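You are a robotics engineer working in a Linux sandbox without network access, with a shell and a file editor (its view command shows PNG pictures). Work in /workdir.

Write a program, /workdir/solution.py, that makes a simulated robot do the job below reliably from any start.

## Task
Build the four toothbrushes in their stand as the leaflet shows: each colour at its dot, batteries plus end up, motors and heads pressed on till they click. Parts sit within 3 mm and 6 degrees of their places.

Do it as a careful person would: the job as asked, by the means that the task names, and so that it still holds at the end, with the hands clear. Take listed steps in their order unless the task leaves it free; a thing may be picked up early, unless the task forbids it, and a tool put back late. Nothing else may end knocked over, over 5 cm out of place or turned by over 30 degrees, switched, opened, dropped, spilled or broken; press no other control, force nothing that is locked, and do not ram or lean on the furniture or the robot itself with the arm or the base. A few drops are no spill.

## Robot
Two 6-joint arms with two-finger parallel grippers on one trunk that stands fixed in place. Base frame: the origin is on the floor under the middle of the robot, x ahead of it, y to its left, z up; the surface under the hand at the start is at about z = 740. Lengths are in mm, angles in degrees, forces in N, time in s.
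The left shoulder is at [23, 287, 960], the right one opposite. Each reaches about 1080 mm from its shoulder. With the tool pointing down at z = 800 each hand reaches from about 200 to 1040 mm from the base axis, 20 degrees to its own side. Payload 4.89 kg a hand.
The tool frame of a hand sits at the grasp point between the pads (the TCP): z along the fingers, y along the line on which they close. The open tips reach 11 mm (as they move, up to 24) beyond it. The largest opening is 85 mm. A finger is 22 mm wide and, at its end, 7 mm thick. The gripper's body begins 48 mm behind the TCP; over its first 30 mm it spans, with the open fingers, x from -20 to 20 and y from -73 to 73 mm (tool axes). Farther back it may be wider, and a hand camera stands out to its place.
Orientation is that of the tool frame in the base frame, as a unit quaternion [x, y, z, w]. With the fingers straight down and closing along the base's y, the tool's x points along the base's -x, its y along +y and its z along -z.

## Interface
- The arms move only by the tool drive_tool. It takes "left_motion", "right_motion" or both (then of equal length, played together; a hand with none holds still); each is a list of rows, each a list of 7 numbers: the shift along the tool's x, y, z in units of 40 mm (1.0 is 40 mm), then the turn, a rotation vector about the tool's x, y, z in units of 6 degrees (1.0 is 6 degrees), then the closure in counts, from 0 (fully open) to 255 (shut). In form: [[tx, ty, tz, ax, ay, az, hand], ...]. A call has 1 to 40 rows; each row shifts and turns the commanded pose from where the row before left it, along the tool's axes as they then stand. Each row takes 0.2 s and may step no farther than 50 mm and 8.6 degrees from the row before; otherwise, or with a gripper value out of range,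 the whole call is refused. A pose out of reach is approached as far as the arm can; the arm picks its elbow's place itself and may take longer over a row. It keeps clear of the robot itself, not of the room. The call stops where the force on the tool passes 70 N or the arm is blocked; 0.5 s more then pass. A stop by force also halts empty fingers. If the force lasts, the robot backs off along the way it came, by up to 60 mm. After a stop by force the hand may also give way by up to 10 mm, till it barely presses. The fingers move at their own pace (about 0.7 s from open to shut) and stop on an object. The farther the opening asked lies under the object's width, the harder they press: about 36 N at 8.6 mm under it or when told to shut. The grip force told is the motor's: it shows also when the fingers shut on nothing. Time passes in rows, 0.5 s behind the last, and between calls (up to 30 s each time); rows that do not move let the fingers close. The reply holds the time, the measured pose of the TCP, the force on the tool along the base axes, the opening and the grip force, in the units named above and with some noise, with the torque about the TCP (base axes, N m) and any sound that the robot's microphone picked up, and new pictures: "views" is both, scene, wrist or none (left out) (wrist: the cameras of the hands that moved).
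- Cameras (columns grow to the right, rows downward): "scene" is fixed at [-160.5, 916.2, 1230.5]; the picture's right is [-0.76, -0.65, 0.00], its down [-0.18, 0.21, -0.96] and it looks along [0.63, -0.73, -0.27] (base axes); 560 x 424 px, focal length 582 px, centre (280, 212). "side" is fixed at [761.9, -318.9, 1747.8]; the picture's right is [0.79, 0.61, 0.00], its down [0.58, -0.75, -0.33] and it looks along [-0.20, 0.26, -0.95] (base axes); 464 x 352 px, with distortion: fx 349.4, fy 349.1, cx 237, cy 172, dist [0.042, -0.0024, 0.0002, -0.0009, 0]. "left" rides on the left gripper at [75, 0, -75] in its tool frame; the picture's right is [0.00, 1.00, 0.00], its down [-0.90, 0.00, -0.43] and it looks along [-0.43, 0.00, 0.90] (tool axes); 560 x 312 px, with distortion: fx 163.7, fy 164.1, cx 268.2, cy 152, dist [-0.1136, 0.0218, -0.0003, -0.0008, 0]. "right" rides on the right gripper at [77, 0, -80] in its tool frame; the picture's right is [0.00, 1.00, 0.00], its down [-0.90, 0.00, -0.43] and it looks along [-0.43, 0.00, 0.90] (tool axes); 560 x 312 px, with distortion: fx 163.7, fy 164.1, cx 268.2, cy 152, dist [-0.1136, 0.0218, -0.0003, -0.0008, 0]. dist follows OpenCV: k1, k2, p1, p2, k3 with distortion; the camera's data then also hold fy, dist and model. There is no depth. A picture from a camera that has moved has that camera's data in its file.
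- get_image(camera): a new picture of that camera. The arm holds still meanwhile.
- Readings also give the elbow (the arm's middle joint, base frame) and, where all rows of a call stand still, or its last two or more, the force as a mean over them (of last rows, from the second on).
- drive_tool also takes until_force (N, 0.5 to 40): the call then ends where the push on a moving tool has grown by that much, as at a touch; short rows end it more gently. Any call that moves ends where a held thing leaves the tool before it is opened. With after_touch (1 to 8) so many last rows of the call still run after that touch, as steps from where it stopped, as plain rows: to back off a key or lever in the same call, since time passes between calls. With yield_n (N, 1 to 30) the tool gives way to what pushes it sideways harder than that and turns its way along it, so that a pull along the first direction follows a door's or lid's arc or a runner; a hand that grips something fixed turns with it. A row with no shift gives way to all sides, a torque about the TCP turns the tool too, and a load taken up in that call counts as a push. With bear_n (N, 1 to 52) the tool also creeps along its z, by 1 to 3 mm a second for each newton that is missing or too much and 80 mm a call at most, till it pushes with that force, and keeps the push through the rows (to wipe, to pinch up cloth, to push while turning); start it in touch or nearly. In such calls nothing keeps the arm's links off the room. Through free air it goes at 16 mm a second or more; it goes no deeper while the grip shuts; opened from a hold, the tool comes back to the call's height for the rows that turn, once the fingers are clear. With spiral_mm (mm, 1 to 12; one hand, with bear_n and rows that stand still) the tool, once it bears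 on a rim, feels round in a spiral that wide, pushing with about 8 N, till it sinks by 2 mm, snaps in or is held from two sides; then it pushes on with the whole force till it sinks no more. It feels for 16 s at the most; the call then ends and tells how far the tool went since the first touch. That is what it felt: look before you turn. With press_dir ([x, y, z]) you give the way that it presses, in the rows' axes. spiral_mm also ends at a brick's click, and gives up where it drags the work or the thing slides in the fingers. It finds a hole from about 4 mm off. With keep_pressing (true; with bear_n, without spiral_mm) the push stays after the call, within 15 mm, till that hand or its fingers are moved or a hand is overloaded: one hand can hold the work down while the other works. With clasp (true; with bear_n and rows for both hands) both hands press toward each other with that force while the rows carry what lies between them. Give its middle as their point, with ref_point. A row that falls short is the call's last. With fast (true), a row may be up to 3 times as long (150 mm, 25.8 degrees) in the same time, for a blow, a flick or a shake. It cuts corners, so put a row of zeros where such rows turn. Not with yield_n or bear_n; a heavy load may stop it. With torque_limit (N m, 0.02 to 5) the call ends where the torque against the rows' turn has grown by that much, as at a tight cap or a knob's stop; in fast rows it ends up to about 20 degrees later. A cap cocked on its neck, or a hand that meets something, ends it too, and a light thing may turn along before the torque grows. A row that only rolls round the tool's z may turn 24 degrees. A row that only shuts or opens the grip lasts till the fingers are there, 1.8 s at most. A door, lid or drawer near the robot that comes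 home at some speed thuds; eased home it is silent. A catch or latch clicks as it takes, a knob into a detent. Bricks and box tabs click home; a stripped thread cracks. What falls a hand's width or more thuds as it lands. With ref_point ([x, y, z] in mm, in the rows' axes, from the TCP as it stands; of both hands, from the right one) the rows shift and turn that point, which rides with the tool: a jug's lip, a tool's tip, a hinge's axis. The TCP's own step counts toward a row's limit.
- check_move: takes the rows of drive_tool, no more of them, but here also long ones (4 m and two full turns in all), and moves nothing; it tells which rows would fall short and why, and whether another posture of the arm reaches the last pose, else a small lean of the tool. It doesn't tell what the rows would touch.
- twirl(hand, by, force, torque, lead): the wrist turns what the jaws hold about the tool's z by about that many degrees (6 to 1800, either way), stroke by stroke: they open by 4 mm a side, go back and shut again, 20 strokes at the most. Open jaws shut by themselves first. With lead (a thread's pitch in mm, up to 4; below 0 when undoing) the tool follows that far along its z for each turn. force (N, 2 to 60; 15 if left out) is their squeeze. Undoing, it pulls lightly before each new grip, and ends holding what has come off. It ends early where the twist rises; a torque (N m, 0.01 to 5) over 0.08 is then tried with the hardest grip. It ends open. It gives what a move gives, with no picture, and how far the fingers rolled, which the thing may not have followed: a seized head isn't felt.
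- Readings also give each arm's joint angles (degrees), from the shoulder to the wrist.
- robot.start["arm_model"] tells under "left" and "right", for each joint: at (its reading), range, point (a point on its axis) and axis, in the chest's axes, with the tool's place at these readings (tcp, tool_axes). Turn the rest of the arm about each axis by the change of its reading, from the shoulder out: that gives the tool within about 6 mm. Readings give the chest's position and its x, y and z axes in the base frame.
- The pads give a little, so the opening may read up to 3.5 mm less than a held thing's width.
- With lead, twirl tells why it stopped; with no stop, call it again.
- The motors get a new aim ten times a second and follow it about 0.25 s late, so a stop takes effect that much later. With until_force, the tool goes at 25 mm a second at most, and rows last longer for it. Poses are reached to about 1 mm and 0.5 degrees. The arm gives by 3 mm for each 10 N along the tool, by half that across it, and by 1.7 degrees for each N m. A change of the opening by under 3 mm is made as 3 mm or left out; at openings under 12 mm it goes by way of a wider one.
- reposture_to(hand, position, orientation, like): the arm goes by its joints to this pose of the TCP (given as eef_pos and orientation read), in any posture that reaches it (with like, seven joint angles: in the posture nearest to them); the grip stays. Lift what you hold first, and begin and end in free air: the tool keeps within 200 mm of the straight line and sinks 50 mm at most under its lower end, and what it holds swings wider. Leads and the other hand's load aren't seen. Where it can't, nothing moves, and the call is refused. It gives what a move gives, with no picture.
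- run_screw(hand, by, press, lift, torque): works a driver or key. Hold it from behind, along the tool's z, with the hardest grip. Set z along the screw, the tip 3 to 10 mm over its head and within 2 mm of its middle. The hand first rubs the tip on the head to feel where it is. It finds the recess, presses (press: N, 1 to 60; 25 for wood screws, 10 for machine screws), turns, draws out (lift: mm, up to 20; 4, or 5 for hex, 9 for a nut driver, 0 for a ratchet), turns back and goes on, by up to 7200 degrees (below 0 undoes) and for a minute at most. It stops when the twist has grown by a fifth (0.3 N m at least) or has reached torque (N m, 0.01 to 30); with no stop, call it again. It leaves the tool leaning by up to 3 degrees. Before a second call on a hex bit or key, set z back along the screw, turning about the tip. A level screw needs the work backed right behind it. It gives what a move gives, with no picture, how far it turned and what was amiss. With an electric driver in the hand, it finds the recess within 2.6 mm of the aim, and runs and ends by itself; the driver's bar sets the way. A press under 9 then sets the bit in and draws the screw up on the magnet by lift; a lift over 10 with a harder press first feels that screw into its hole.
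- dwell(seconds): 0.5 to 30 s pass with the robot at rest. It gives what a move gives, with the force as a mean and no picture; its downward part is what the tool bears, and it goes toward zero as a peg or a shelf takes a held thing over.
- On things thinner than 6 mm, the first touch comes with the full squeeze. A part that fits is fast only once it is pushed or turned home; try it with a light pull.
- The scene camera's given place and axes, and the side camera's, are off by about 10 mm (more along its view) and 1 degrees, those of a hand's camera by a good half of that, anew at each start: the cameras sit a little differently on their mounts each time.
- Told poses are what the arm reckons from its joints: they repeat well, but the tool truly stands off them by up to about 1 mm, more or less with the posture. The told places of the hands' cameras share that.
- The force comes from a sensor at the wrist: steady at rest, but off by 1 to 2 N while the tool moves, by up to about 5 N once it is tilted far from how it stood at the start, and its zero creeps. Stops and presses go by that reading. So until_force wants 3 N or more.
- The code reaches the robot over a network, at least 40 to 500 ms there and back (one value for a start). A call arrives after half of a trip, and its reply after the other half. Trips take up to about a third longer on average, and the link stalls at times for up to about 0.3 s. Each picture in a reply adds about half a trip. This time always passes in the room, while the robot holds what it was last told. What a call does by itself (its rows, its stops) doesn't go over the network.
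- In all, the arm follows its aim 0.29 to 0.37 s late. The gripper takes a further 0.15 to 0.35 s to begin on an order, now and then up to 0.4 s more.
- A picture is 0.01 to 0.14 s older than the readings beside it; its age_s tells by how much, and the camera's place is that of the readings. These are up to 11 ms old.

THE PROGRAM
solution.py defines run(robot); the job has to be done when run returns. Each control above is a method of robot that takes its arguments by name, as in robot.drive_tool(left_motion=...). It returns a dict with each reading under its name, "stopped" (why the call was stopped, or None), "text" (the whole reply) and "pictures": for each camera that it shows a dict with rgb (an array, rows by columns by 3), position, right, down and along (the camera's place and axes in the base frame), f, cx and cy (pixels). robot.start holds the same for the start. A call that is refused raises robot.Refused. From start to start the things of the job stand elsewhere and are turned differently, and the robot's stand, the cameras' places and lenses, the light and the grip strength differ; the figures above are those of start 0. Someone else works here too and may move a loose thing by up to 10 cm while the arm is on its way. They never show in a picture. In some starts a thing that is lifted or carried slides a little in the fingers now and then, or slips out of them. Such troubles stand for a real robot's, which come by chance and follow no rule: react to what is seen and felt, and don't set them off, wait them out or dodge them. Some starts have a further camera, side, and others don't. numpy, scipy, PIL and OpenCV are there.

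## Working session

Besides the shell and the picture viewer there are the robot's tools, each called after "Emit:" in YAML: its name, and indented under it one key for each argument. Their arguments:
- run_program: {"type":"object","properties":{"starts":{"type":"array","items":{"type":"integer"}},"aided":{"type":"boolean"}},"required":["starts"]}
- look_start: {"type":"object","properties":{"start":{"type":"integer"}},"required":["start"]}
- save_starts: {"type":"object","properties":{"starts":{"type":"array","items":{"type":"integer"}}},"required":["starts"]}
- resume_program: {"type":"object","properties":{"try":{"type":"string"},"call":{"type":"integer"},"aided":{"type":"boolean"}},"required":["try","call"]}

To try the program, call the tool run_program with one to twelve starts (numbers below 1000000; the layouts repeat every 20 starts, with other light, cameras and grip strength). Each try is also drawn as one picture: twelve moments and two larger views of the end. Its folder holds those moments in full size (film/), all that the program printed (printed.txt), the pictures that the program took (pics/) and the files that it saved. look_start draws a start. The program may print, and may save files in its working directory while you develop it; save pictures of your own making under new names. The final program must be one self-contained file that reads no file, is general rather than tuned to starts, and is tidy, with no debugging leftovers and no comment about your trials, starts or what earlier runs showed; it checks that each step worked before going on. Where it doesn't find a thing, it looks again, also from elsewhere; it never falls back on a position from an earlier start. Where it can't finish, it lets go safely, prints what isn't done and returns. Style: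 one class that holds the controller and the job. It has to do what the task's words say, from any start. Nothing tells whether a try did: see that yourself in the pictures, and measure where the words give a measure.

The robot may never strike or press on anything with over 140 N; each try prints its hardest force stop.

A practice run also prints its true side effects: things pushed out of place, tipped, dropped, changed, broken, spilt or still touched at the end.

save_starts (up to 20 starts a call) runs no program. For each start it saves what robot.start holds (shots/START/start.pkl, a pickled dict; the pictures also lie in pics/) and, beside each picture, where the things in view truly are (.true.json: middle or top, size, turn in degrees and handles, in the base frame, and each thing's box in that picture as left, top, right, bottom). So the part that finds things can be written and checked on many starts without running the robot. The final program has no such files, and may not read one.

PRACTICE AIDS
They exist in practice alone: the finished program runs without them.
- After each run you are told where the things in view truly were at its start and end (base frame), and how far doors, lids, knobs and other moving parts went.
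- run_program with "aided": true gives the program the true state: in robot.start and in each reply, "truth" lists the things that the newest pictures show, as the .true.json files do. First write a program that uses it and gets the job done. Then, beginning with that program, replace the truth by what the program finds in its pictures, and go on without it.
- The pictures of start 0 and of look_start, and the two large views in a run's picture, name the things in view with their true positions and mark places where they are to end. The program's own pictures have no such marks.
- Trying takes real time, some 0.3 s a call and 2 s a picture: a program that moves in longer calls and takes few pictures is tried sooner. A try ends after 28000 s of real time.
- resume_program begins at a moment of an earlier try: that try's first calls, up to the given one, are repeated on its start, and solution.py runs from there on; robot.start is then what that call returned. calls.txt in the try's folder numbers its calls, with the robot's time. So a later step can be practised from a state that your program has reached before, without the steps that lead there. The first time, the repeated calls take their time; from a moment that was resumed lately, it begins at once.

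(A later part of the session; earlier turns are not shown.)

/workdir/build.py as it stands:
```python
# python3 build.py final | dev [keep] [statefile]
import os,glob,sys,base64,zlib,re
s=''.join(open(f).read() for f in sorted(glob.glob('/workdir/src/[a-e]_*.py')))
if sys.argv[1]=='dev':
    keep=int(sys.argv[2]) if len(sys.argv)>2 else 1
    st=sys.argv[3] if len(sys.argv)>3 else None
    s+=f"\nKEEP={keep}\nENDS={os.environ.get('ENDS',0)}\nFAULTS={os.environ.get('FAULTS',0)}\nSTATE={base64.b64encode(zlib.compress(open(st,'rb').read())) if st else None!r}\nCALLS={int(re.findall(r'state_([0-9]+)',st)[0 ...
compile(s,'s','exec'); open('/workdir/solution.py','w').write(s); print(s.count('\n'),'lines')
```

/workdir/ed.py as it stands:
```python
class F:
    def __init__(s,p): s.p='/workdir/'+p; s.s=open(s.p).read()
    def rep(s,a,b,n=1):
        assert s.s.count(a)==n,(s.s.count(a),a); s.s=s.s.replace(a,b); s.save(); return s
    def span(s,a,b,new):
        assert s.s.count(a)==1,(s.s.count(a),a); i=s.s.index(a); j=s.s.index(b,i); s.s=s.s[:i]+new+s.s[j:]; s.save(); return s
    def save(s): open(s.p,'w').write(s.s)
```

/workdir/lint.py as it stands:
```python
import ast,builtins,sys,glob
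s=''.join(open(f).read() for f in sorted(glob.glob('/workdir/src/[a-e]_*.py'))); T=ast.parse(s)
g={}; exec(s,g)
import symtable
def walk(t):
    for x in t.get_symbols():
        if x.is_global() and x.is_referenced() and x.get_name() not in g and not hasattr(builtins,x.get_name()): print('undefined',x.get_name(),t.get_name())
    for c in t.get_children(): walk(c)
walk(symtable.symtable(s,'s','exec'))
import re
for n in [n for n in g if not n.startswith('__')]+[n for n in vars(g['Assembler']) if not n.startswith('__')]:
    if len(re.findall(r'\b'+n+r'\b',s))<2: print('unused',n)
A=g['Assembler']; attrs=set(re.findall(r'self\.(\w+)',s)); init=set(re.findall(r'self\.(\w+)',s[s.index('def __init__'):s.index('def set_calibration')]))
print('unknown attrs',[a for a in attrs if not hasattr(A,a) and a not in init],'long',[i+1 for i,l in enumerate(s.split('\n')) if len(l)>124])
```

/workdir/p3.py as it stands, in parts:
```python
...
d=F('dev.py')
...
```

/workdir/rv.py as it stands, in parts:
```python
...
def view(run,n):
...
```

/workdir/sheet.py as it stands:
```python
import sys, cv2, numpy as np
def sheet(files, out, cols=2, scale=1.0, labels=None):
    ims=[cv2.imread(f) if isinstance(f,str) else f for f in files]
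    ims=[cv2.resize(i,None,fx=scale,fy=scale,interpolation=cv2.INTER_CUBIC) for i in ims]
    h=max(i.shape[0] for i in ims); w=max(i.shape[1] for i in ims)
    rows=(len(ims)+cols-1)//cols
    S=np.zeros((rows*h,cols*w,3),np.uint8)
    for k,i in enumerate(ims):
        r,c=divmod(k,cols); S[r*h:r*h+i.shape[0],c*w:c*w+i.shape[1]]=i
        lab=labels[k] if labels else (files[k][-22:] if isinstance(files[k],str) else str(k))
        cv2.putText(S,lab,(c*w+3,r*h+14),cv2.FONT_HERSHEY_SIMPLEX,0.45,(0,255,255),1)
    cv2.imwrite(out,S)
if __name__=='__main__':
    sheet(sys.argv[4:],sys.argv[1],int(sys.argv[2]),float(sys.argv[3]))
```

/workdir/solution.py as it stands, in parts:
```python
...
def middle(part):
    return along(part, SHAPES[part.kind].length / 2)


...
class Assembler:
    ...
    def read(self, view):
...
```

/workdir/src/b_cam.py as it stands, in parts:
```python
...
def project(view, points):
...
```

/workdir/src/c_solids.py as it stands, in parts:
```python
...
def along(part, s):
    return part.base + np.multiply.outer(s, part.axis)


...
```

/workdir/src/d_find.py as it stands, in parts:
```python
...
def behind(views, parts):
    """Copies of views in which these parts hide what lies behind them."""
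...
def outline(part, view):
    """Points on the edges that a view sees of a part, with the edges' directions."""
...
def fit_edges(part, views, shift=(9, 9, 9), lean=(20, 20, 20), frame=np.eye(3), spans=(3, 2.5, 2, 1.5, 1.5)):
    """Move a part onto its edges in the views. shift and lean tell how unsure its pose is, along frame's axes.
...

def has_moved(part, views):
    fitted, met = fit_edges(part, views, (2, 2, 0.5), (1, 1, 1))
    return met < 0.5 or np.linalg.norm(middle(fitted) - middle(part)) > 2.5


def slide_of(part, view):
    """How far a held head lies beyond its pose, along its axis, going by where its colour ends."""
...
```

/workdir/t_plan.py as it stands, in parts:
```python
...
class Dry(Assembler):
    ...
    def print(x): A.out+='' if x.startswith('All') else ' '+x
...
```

```bash
cd /workdir && sed -n 30,60p rv.py; grep -n "^def outline" -A24 src/d_find.py; cat > t26.py <<'EOF'
from rv import *
out=[]
for n in (282,300,319,328):
    v=view('021_start533',n); p=v.d['parts'][('battery','red')]
    im=cv2.resize(v.rgb,None,fx=1,fy=1).copy()
    px=project(v,along(p,np.linspace(0,50,6)))
    for q in px: cv2.circle(im,tuple(int(x) for x in q),1,(255,0,255),-1)
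    print(n,px[[0,-1]].round(), len(outline(p,v)[0]), len(outline(p,behind([v],[q for k,q in v.d['parts'].items() if k!=('battery','red')])[0])[0]))
    out.append(im)
cv2.imwrite('v/t26.png',np.vstack([np.hstack(out[:2]),np.hstack(out[2:])])[...,::-1])
EOF
python3 t26.py
```

```text
    return v
def truth_of(v,part):
    T=[t for t in v.d['truth'] or [] if part.kind in t['name']]
    if not T: return None
    c=[to_bench(v.cal,np.array(t['centre'],float),np.eye(3))[0] for t in T]; k=int(np.argmin([np.linalg.norm(x-middle(part)) for x in c]))
    return dict(T[k],at=c[k]) if np.linalg.norm(c[k]-middle(part))<25 else None
def crop(v,centre=None,size=90,scale=2,parts=()):
    im=cv2.resize(v.rgb[...,::-1],None,fx=scale,fy=scale,interpolation=cv2.INTER_CUBIC)
    for p in parts:
        for u in project(v,outline(p,v)[0]): cv2.circle(im,tuple(np.round((u+.5)*scale-.5).astype(int).tolist()),0,(255,0,255),-1)
    if centre is None: return im
    u=(project(v,np.array(centre,float))+.5)*scale
    return cv2.getRectSubPix(im,(size*scale,size*scale),(float(round(u[0]))-.5,float(round(u[1]))-.5))
def exams(run):
    import re
    D=index(run); out=[]
    for l in open(list(D.values())[0]['run']+'/log.txt'):
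        m=re.search(r'examined (\w+)/(\w+) (\w+) \[([\d, ]+)\] \S+ m\(([-\d.,]+)\) t([\d.]+)(?: a(-?\d+))?',l)
        if m:
            t=np.radians(float(m[6])); ax=np.sin(t)*heading(float(m[7] or 0))+np.cos(t)*UP; mid=np.array(eval(m[5]))
            out.append(Record(key=(m[1],m[2]),ns=eval('['+m[4]+']'),part=make_part(m[1],'black' if m[1]=='battery' else m[2],mid-ax*SHAPES[m[1]].length/2,ax),line=l))
    return out
241:def outline(part, view):
242-    """Points on the edges that a view sees of a part, with the edges' directions."""
243-    shape = SHAPES[part.kind]
244-    offset = view.p - part.base
245-    height = offset @ part.axis
246-    front = unit(offset - height * part.axis)
247-    side = np.cross(part.axis, front)
248-    points, ways = [], []
249-    keep = (shape.outward > 0.5) & (shape.surface != 'tuft')
250-    slope = np.repeat(-shape.endwise[keep] / shape.outward[keep], 2)
251-    shift = np.ravel(shape.width[keep, None] * [-0.25, 0.25])
252-    s, r = np.repeat(shape.s[keep], 2) + shift, np.repeat(shape.r[keep], 2) + shift * slope
253-    cos = (r + slope * (height - s)) / max(offset @ front, 1e-3)
254-    s, r, slope, cos = (x[np.abs(cos) < 0.9, None] for x in (s, r, slope, cos))
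255-    for sign in (-1, 1):
256-        spoke = cos * front + sign * np.sqrt(1 - cos ** 2) * side
257-        points.append(part.base + s * part.axis + r * spoke)
258-        ways.append(part.axis + slope * spoke)
259-    for s, r in RIMS[part.kind]:
260-        spoke = spokes(part.axis, np.linspace(0, 360, int(2.5 * r) + 4, endpoint=False))
261-        points.append(along(part, s) + r * spoke)
262-        ways.append(np.cross(part.axis, spoke))
263-    points, ways = np.vstack(points), np.vstack(ways)
264-    sight = points[:, None] + unit(view.p - points)[:, None] * np.array([1.5, 3, 6, 10, 15, 21, 28, 36, 46, 58])[:, None]
265-    free = (depth_inside(part, sight).max(1) < 0.15) & visible(view, points)
282 [[263. 216.]
 [263. 169.]] 0 0
300 [[264. 223.]
 [264. 175.]] 0 0
319 [[263. 216.]
 [264. 169.]] 0 0
328 [[264. 198.]
 [264. 152.]] 24 24
```

View /workdir/v/t26.png

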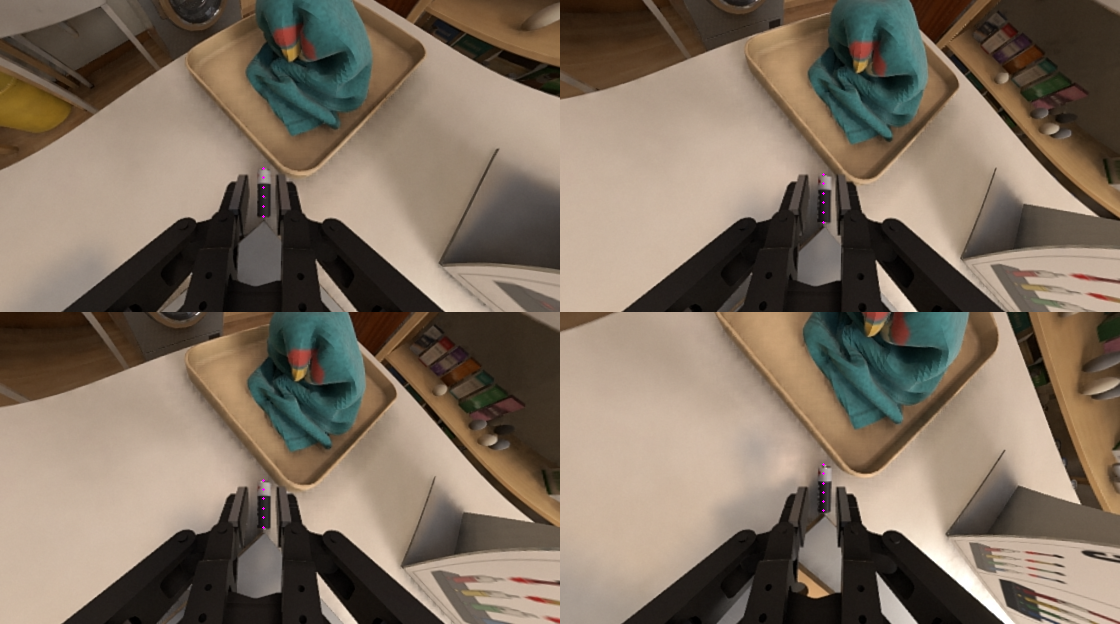

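```bash
cd /workdir && grep -h -B1 "SETBACK.*has moved" runs/01[89]*/log.txt runs/02*/log.txt | grep "last look" | cut -c1-110; echo; grep -h "last look" runs/01[89]*/log.txt runs/02*/log.txt | wc -l; grep -n "^def gripper_mask" -A16 src/*.py | cut -d- -f3-; grep -h "SETBACK" runs/01[89]*/log.txt runs/021*/log.txt | sed 's/.*SETBACK//; s/red\|blue\|green\|yellow//' | sort | uniq -c
```

```text
[444 t892 r953]   last look d(0.3,1.1,-0.0) met0.28 like-0.88 
[272 t540 r710]   last look d(0.3,0.5,0.0) met0.49 like0.25 
[517 t1015 r1239]   last look d(-0.8,-0.1,-0.0) met0.49 like0.50 
[282 t650 r670]   last look d(0.0,0.0,0.0) met0.00 like-9.00  | true d(1.1,0.3,-1.7) t90 yaw138.0
[291 t672 r693]   last look d(0.0,0.0,0.0) met0.00 like-9.00  | true d(1.0,-0.5,-1.3) t90 yaw138.0
[300 t699 r720]   last look d(0.0,0.0,0.0) met0.00 like-9.00  | true d(1.2,0.2,-1.4) t90 yaw138.0
[309 t726 r747]   last look d(0.0,0.0,0.0) met0.00 like-9.00  | true d(0.9,0.2,-1.5) t90 yaw138.0
[319 t757 r777]   last look d(0.0,0.0,0.0) met0.00 like-9.00  | true d(0.8,-0.4,-1.3) t90 yaw138.0

886
src/d_find.py:11:def gripper_mask(view, place, axes, opening):
    """The pixels that the hand's own fingers cover."""
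    points = gripper_points(round(opening), 3.0)
    points = points[(np.abs(points[:, 0]) < 22) & (points[:, 2] > -78)]
    pixels = project(view, place + points @ axes.T)
    mask = np.zeros(view.rgb.shape[:2], np.uint8)
    for column, row in np.round(pixels[in_frame(view, pixels, -8)]).astype(int):
        cv2.circle(mask, (column, row), 6, 1, -1)
    return cv2.morphologyEx(mask, cv2.MORPH_CLOSE, np.ones((19, 19))).astype(bool)


def board_colour(views):
    patch = plane_grid(np.arange(-185, -60, 5), np.arange(-130, 140, 5), 0).reshape(-1, 3)
    pixels = [project(view, patch) for view in views]
    return np.median(np.vstack([sample(view.rgb, at)[in_frame(view, at) & (at[:, 1] < view.centre[1])]
                                for view, at in zip(views, pixels)]), 0)

      1  something is in the way of the fingers
      1  the  barrel is not where it was
      6  the  battery has moved
      1  the  head has moved
      4  the  head is not to be found
      2  the  head is not where it was
      1  the  motor has moved
      4  the  motor is not to be found
      1  the barrel does not go home
      5  the barrel has slipped
      1  the battery has slipped
      2  the head has slipped
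      9  the motor has slipped
```

```bash
cd /workdir && python3 - <<'EOF'
from ed import F
F('src/d_find.py').rep('''def has_moved(part, views):
    fitted, met = fit_edges(part, views, (2, 2, 0.5), (1, 1, 1))
    return met < 0.5 or np.linalg.norm(middle(fitted) - middle(part)) > 2.5
''','''def has_moved(part, views):
    """Whether the views show that a part has left its place. Of one that the fingers hide they show nothing."""
    fitted, met = fit_edges(part, views, (2, 2, 0.5), (1, 1, 1))
    in_view = sum(len(outline(part, view)[0]) for view in views) > 7
    return in_view and (met < 0.5 or np.linalg.norm(middle(fitted) - middle(part)) > 2.5)
''')
EOF
grep -n "def has_moved" -A5 src/d_find.py; python3 build.py final; sed -n 1,290p solution.py
```

```text
476:def has_moved(part, views):
477-    """Whether the views show that a part has left its place. Of one that the fingers hide they show nothing."""
478-    fitted, met = fit_edges(part, views, (2, 2, 0.5), (1, 1, 1))
479-    in_view = sum(len(outline(part, view)[0]) for view in views) > 7
480-    return in_view and (met < 0.5 or np.linalg.norm(middle(fitted) - middle(part)) > 2.5)
481-
1839 lines
"""Build four toothbrushes in their stand: barrels, batteries, motors, heads.

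Lengths are in mm and angles in degrees. Everything is reckoned in the bench frame: its origin lies
on the board under the middle of the stand's row of holes, x points away from the dots, z is up.
"""
from collections import Counter
from functools import lru_cache
from itertools import product
from types import SimpleNamespace as Record

import cv2
import numpy as np
from scipy import ndimage
from scipy.optimize import least_squares, linear_sum_assignment
from scipy.spatial.distance import cdist
from scipy.spatial.transform import Rotation

cv2.setNumThreads(1)

HANDS = ('left', 'right')
COLOURS = ('red', 'yellow', 'green', 'blue')
UP = np.array([0.0, 0.0, 1.0])

# The fixtures, as boxes: x from, x to, y from, y to, top.
TABLE_IN_BASE = 740.0
TABLE = (-250, 600, -615, 615, -12)
BOARD = (-198, 102, -350, 350, 0)
STAND = (-48, 32, -125, 125, 33)
RACKS = ((11, 43, -331, -148, 14), (6, 48, 144, 336, 14), (-124, -92, 149, 331, 14))
TRAY = (146, 430, 345, 625, 48)
FIXTURES = (TABLE, BOARD, STAND, TRAY) + RACKS
HOLES = np.array([[0.0, y, 8.0] for y in (90, 30, -30, -90)])
DOTS = HOLES + [-32, 0, 25.6]
DOT_RADIUS = 6.8
# Every hole of the stand and the racks: x, y, floor, radius.
WELLS = ([(*hole, 12.6) for hole in HOLES] + [(27, -165 - 50 * k, 6, 7.7) for k in range(4)]
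         + [(27, 165 + 50 * k, 4, 12.8) for k in range(4)] + [(-108, 165 + 50 * k, 4, 7.9) for k in range(4)])

# The leaflet leans back on its easel. Its two dark pictures are given across and up the sheet.
LEAFLET_WIDTH, LEAFLET_HEIGHT, LEAFLET_LEAN = 420, 297, 28
LEAFLET_PRINTS = (((-58.5, 48), (-192.5, 48), (-192.5, 92), (-58.5, 92)),
                  ((86, 50), (86, 36), (-29, 18), (-40, 32), (-40, 49), (70, 67)))

# The parts, turned about their axes: height, radius and the surface from there to the next point.
PROFILES = {
    'barrel': ((0, 0, 'plain'), (0, 7.6, 'paint'), (0, 11.85, 'paint'), (75, 11.85, 'paint'), (75, 7.6, 'plain'),
               (75, 0, '')),
    'battery': ((0, 0, 'paint'), (0, 7, 'paint'), (33, 7, 'metal'), (49, 7, 'metal'), (49, 0, '')),
    'motor': ((0, 0, 'plain'), (0, 7, 'white'), (8, 7, 'plain'), (8, 11.8, 'paint'), (17.5, 11.8, 'white'),
              (32, 11.8, 'white'), (42, 10, 'white'), (53, 7.4, 'plain'), (53, 1.7, 'metal'), (73, 1.7, 'plain'),
              (73, 0, '')),
    'head': ((0, 0, 'plain'), (0, 6.2, 'paint'), (17, 6.1, 'paint'), (38, 3.2, 'paint'), (62, 2.9, 'tuft'),
             (63, 6.5, 'tuft'), (75.5, 6.5, 'tuft'), (75.5, 0, '')),
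}
# Circles that show as edges: height, radius.
RIMS = {'barrel': ((0.6, 11.7), (74.4, 11.9)), 'battery': ((0.3, 6.9), (33, 7), (48.4, 6.6)),
        'motor': ((0, 6.5), (7.9, 11.8), (17.6, 11.6), (52.4, 7)), 'head': ((-0.4, 6.2),)}
# A barrel's bore and the height of a fitted battery's top.
BORE, BATTERY_END = 7.6, 72
# How much darker than its rim the middle of a barrel's end looks at least, if that end is the open one.
OPEN_STANDING, OPEN_LYING = 0.3, 0.62
# The coloured marks that show a part's front, the button and the middle tufts: height, distance from the axis, radius.
MARKS = {'motor': (26.5, 12.2, 2.8), 'head': (70.5, 10.5, 2.2)}
# A head's disc and bristles make one cylinder: the height of its axis, its radius, its back and its front.
BRISTLES = (69, 6.3, -3, 10.5)
SHADES = COLOURS + ('black', 'white')

# The steps in their order. top: the TCP's height on a standing part; sides: where a lying one may be taken;
# mouth: the height at which a part's foot enters its place; seat: the height of its foot when it is home.
KINDS = {
    'barrel': Record(width=23.4, top=70, sides=(40, 30, 50, 20), mouth=33, seat=8),
    'battery': Record(width=13.9, top=60, sides=(26, 20, 33), mouth=83, seat=48),
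    'motor': Record(width=24.0, top=35, sides=(21, 26, 17), mouth=83, seat=75.5),
    'head': Record(width=12.5, top=67, sides=(16, 12, 26, 66), mouth=148.5, seat=128.5),
}
FRONT = np.array([-1.0, 0.0, 0.0])
# The widest opening of the fingers, and openings with their closures in counts.
OPEN = 85.3
OPENINGS = ((0, 4.9, 18.3, 31.3, 45.2, 58.3, 72.5, OPEN), (255, 240, 200, 160, 120, 80, 40, 0))
CAMERA = np.array([76.0, 0.0, -77.0])
FAR = np.array([0.0, 0.0, -999.0])
# An empty hand travels over FLOOR. A loaded one keeps only CARRY over what is under it, so that nothing falls far.
FLOOR, CARRY, APPROACH = 85, 35, 45
AREA = (-260, 260, -560, 560)
SEARCH_ORDER = ('barrel', 'head', 'motor', 'battery')
# Angles between the fingers and a part's axis in which it can be stood up, or else laid down elsewhere.
ERECTING, LAYING = (40, 52, 65), (90, 70, 110, 135)
NO_PLAN = Record(merit=-12, goal=None)
# How many moves one part may take before it is given up.
PATIENCE = 22

# Places for the left hand; the right one's are their mirror images. In the base frame: parking and first looks.
PARKING = (400, 520, 1060)
LOOKOUTS = ((560, 190, 1020), (620, 0, 1020), (480, 60, 1060), (620, -120, 1040))
# Looks at the dots: yaw, pitch, roll, distance. Looks over the table: the camera's x and y, yaw.
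DOT_LOOKS = ((0, 0, 0, 175), (0, 20, 0, 190), (0, -30, 0, 165), (-85, 0, 0, 175), (0, 0, -25, 175), (85, 0, 0, 175))
SURVEY = ((-60, 100, 80), (-40, 270, 80), (30, 400, 0), (60, 220, 0), (60, 40, 0), (-170, 60, 0), (-170, 230, 0),
          (-170, 400, 0))


# ---------------------------------------------------------------- geometry

def unit(v):
    return v / np.maximum(np.linalg.norm(v, axis=-1, keepdims=True), 1e-9)


def turn(axis, degrees):
    return Rotation.from_rotvec(np.radians(degrees) * np.asarray(axis, float)).as_matrix()


def heading(degrees):
    a = np.radians(degrees)
    return np.stack([np.cos(a), np.sin(a), np.zeros_like(a)], -1)


def azimuth(v):
    return np.degrees(np.arctan2(v[1], v[0]))


def wrap(degrees):
    return (degrees + 180) % 360 - 180


def angle_between(a, b):
    return np.degrees(np.arccos(np.clip(np.dot(a, b), -1, 1)))


def swing(start, end, share=1.0):
    """The shortest turn, or a share of it, that takes one direction to another."""
    return turn(unit(np.cross(start, end)), share * angle_between(start, end))


def tool_axes(fingers, across):
    return np.column_stack([np.cross(across, fingers), across, fingers])


def turn_between(start, end):
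    """The turn from one set of axes to another, as a rotation vector in the first."""
    return np.degrees(Rotation.from_matrix(start.T @ end).as_rotvec())


def rows_between(start, end, step):
    """Poses on the straight way from one pose to another, a row apart."""
    rotation = turn_between(start[1], end[1])
    count = int(np.ceil(max(np.linalg.norm(end[0] - start[0]) / step, np.linalg.norm(rotation) / 8.3, 1)))
    return [(start[0] + t * (end[0] - start[0]), start[1] @ turn(rotation, t)) for t in np.arange(1, count + 1) / count]


def to_bench(calibration, place, axes):
    back = turn(UP, -calibration[9])
    return back @ (place - calibration[6:9]), back @ axes


def to_base(calibration, place, axes):
    forth = turn(UP, calibration[9])
    return forth @ place + calibration[6:9], forth @ axes


def attitude(yaw=0.0, pitch=0.0, roll=0.0):
    """Tool axes: fingers down and the camera towards -x, then turned; pitch > 0 lifts the camera."""
    return turn(UP, yaw) @ np.diag([-1.0, 1.0, -1.0]) @ turn([0, 1, 0], pitch) @ turn([1, 0, 0], roll)


# ---------------------------------------------------------------- cameras

def make_view(picture):
    """A picture with its lens and its told place in the base frame."""
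    u, _, vt = np.linalg.svd(np.array([picture['right'], picture['down'], picture['along']]).T)
    place, axes = np.array(picture['position'], float), u @ vt
    return Record(rgb=picture['rgb'], told=(place, axes), p=place, R=axes,
                  focal=np.array([picture['f'], picture.get('fy', picture['f'])]),
                  centre=np.array([picture['cx'], picture['cy']]) - 0.5,
                  dist=np.array(picture.get('dist', np.zeros(5)), float))


def place_view(view, calibration):
    """Put a view into the bench frame. calibration: the mount's shift and turn, the bench's origin and yaw."""
    p, R = view.told
    view.p, view.R = to_bench(calibration, p + R @ calibration[:3], R @ turn(calibration[3:6], 1))


def project(view, points):
    kind = points.dtype.type
    q = (points - view.p.astype(kind)) @ view.R.astype(kind)
    depth = np.maximum(q[..., 2], 1)
    x, y = np.clip(q[..., 0] / depth, -4, 4), np.clip(q[..., 1] / depth, -4, 4)
    k1, k2, p1, p2, k3 = view.dist.astype(kind)
    r2 = np.minimum(x * x + y * y, 7)
    gain = 1 + r2 * (k1 + r2 * (k2 + r2 * k3)) + 2 * (p1 * y + p2 * x)
    return np.stack([x * gain + p2 * r2, y * gain + p1 * r2], -1) * view.focal.astype(kind) + view.centre.astype(kind)


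def sample(image, pixels):
    flat = np.ascontiguousarray(pixels, np.float32).reshape(-1, 2)
    rows = np.resize(flat, (len(flat) // 1024 + 1, 1024, 2))
    values = cv2.remap(image, rows, None, cv2.INTER_LINEAR, borderMode=cv2.BORDER_CONSTANT)
    return values.reshape((-1,) + image.shape[2:])[:len(flat)].reshape(pixels.shape[:-1] + image.shape[2:])


def in_frame(view, pixels, border=4):
    size = np.array(view.rgb.shape[1::-1])
    return np.all((pixels > border) & (pixels < size - 1 - border), axis=-1)


def plane_grid(xs, ys, z):
    x, y = np.meshgrid(xs, ys, indexing='ij')
    return np.stack([x, y, np.full(x.shape, z)], -1).astype(np.float32)


def find_dots(view):
    """The four dots on the dark stand, in the base frame, from left to right, or None."""
    step = 1.5
    grid = plane_grid(np.arange(300, 1000, step), np.arange(-450, 450, step), TABLE_IN_BASE - TABLE[4] + DOTS[0, 2])
    image = sample(view.rgb, project(view, grid)).astype(np.float32)
    top, chroma = image.max(2), np.ptp(image, axis=2)
    response = cv2.GaussianBlur(chroma, (0, 0), 2) - cv2.GaussianBlur(chroma, (0, 0), 6)
    offset = np.hypot(*np.mgrid[-10:11, -10:11]) * step
    ring = ((offset > 10.5) & (offset < 14)).astype(np.float32)
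    dark = cv2.filter2D(top, -1, ring / ring.sum()) < 0.8 * cv2.GaussianBlur(top, (0, 0), 1.5)
    even = cv2.dilate(chroma, ring.astype(np.uint8)) < 0.6 * cv2.GaussianBlur(chroma, (0, 0), 1.5)
    peaks = np.argwhere((response == ndimage.maximum_filter(response, 9)) & (response > 4) & dark & even)
    places = grid[tuple(peaks.T)].astype(float)
    best, least = None, 7.0
    for first in places:
        for last in places:
            if abs(np.linalg.norm(first - last) - 180) < 32 and first[1] - last[1] > 100:
                gaps = np.linalg.norm(np.linspace(first, last, 4)[:, None] - places, axis=2)
                if gaps.min(1).max() < least:
                    best, least = places[gaps.argmin(1)], gaps.min(1).max()
    return best


def dot_centre(view, dot):
    """The pixel of the middle of a dot that lies near this place, or None where it isn't in plain view."""
    centre, offsets = np.array(dot, float), plane_grid(*[np.arange(-11.5, 11.6, 0.5)] * 2, 0)
    radius = np.linalg.norm(offsets, axis=2)
    for _ in range(3):
        pixels = project(view, centre + offsets)
        patch = sample(view.rgb.astype(np.float32), pixels)
        around = patch[(radius > 9.7) & (radius < 11.5)]
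        contrast = patch[radius < 3.5].mean(0) - np.median(around, 0)
        share = (patch - np.median(around, 0)) @ contrast / max(contrast @ contrast, 1)
        weight = np.clip((share - 0.25) / 0.5, 0, 1) * (radius < 10)
        if not in_frame(view, pixels).all() or np.ptp(contrast) < 15 or weight.sum() < 1:
            return None
        centre += (offsets * weight[..., None]).sum((0, 1)) / weight.sum()
    round_enough = 0.7 < weight.sum() / 4 / (np.pi * DOT_RADIUS ** 2) < 1.4
    alone = np.abs(share[(radius > 9.7) & (radius < 11.5)]).max() < 0.4
    return project(view, centre) if round_enough and alone else None


def dot_sightings(views):
    """The dots as near views that are already placed show them: (view, number of the dot, pixel)."""
    sightings = []
    for view, (k, dot) in product(views, enumerate(DOTS)):
        if np.linalg.norm(view.p - dot) < 260 and unit(view.p - dot)[2] > 0.55:
            pixel = dot_centre(view, dot)
            if pixel is not None and np.linalg.norm(pixel - project(view, dot)) < 2:
                sightings.append((view, k, pixel))
    return sightings


def adjust(sightings, calibration):
    """The calibration that best explains sightings of the dots, and the median miss in pixels."""
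    def misses(x):
        out = []
        for view, k, pixel in sightings:
            place_view(view, x)
            out.append(project(view, DOTS[k]) - pixel)
        return np.concatenate(out + [x[:3] / 60, x[3:6] / 4])

    result = least_squares(misses, calibration, loss='soft_l1', f_scale=0.3, x_scale=[1, 1, 1, .3, .3, .3, 1, 1, 1, .3])
    return result.x, float(np.median(np.abs(misses(result.x)[:-6])))


# ---------------------------------------------------------------- solids

def ramp(value, low, high):
    return np.clip((value - low) / (high - low), 0, 1)


def within(box, points, border=0.0):
    x, y = points[..., 0], points[..., 1]
    return (x > box[0] - border) & (x < box[1] + border) & (y > box[2] - border) & (y < box[3] + border)


def square(centre, half):
    return centre[0] - half, centre[0] + half, centre[1] - half, centre[1] + half
```

```bash
cd /workdir && python3 lint.py; grep -c "dev only" solution.py; python3 - <<'EOF'
import re
s=open('/workdir/solution.py').read()
print('blank runs', [s[:m.start()].count('\n') for m in re.finditer(r'\n{4,}',s)], 'long', [i for i,l in enumerate(s.split('\n')) if len(l)>121], 'trail', [i for i,l in enumerate(s.split('\n')) if l!=l.rstrip()])
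EOF
md5sum solution.py; mkdir -p bak/src_022 && cp src/* bak/src_022/; cp solution.py bak/final_022.py
```

```text
undefined y top
undefined hole top
undefined k top
undefined kind top
unknown attrs [] long []
0
blank runs [] long [723] trail []
c3801d527e216680703862c65ef8f361  solution.py
```

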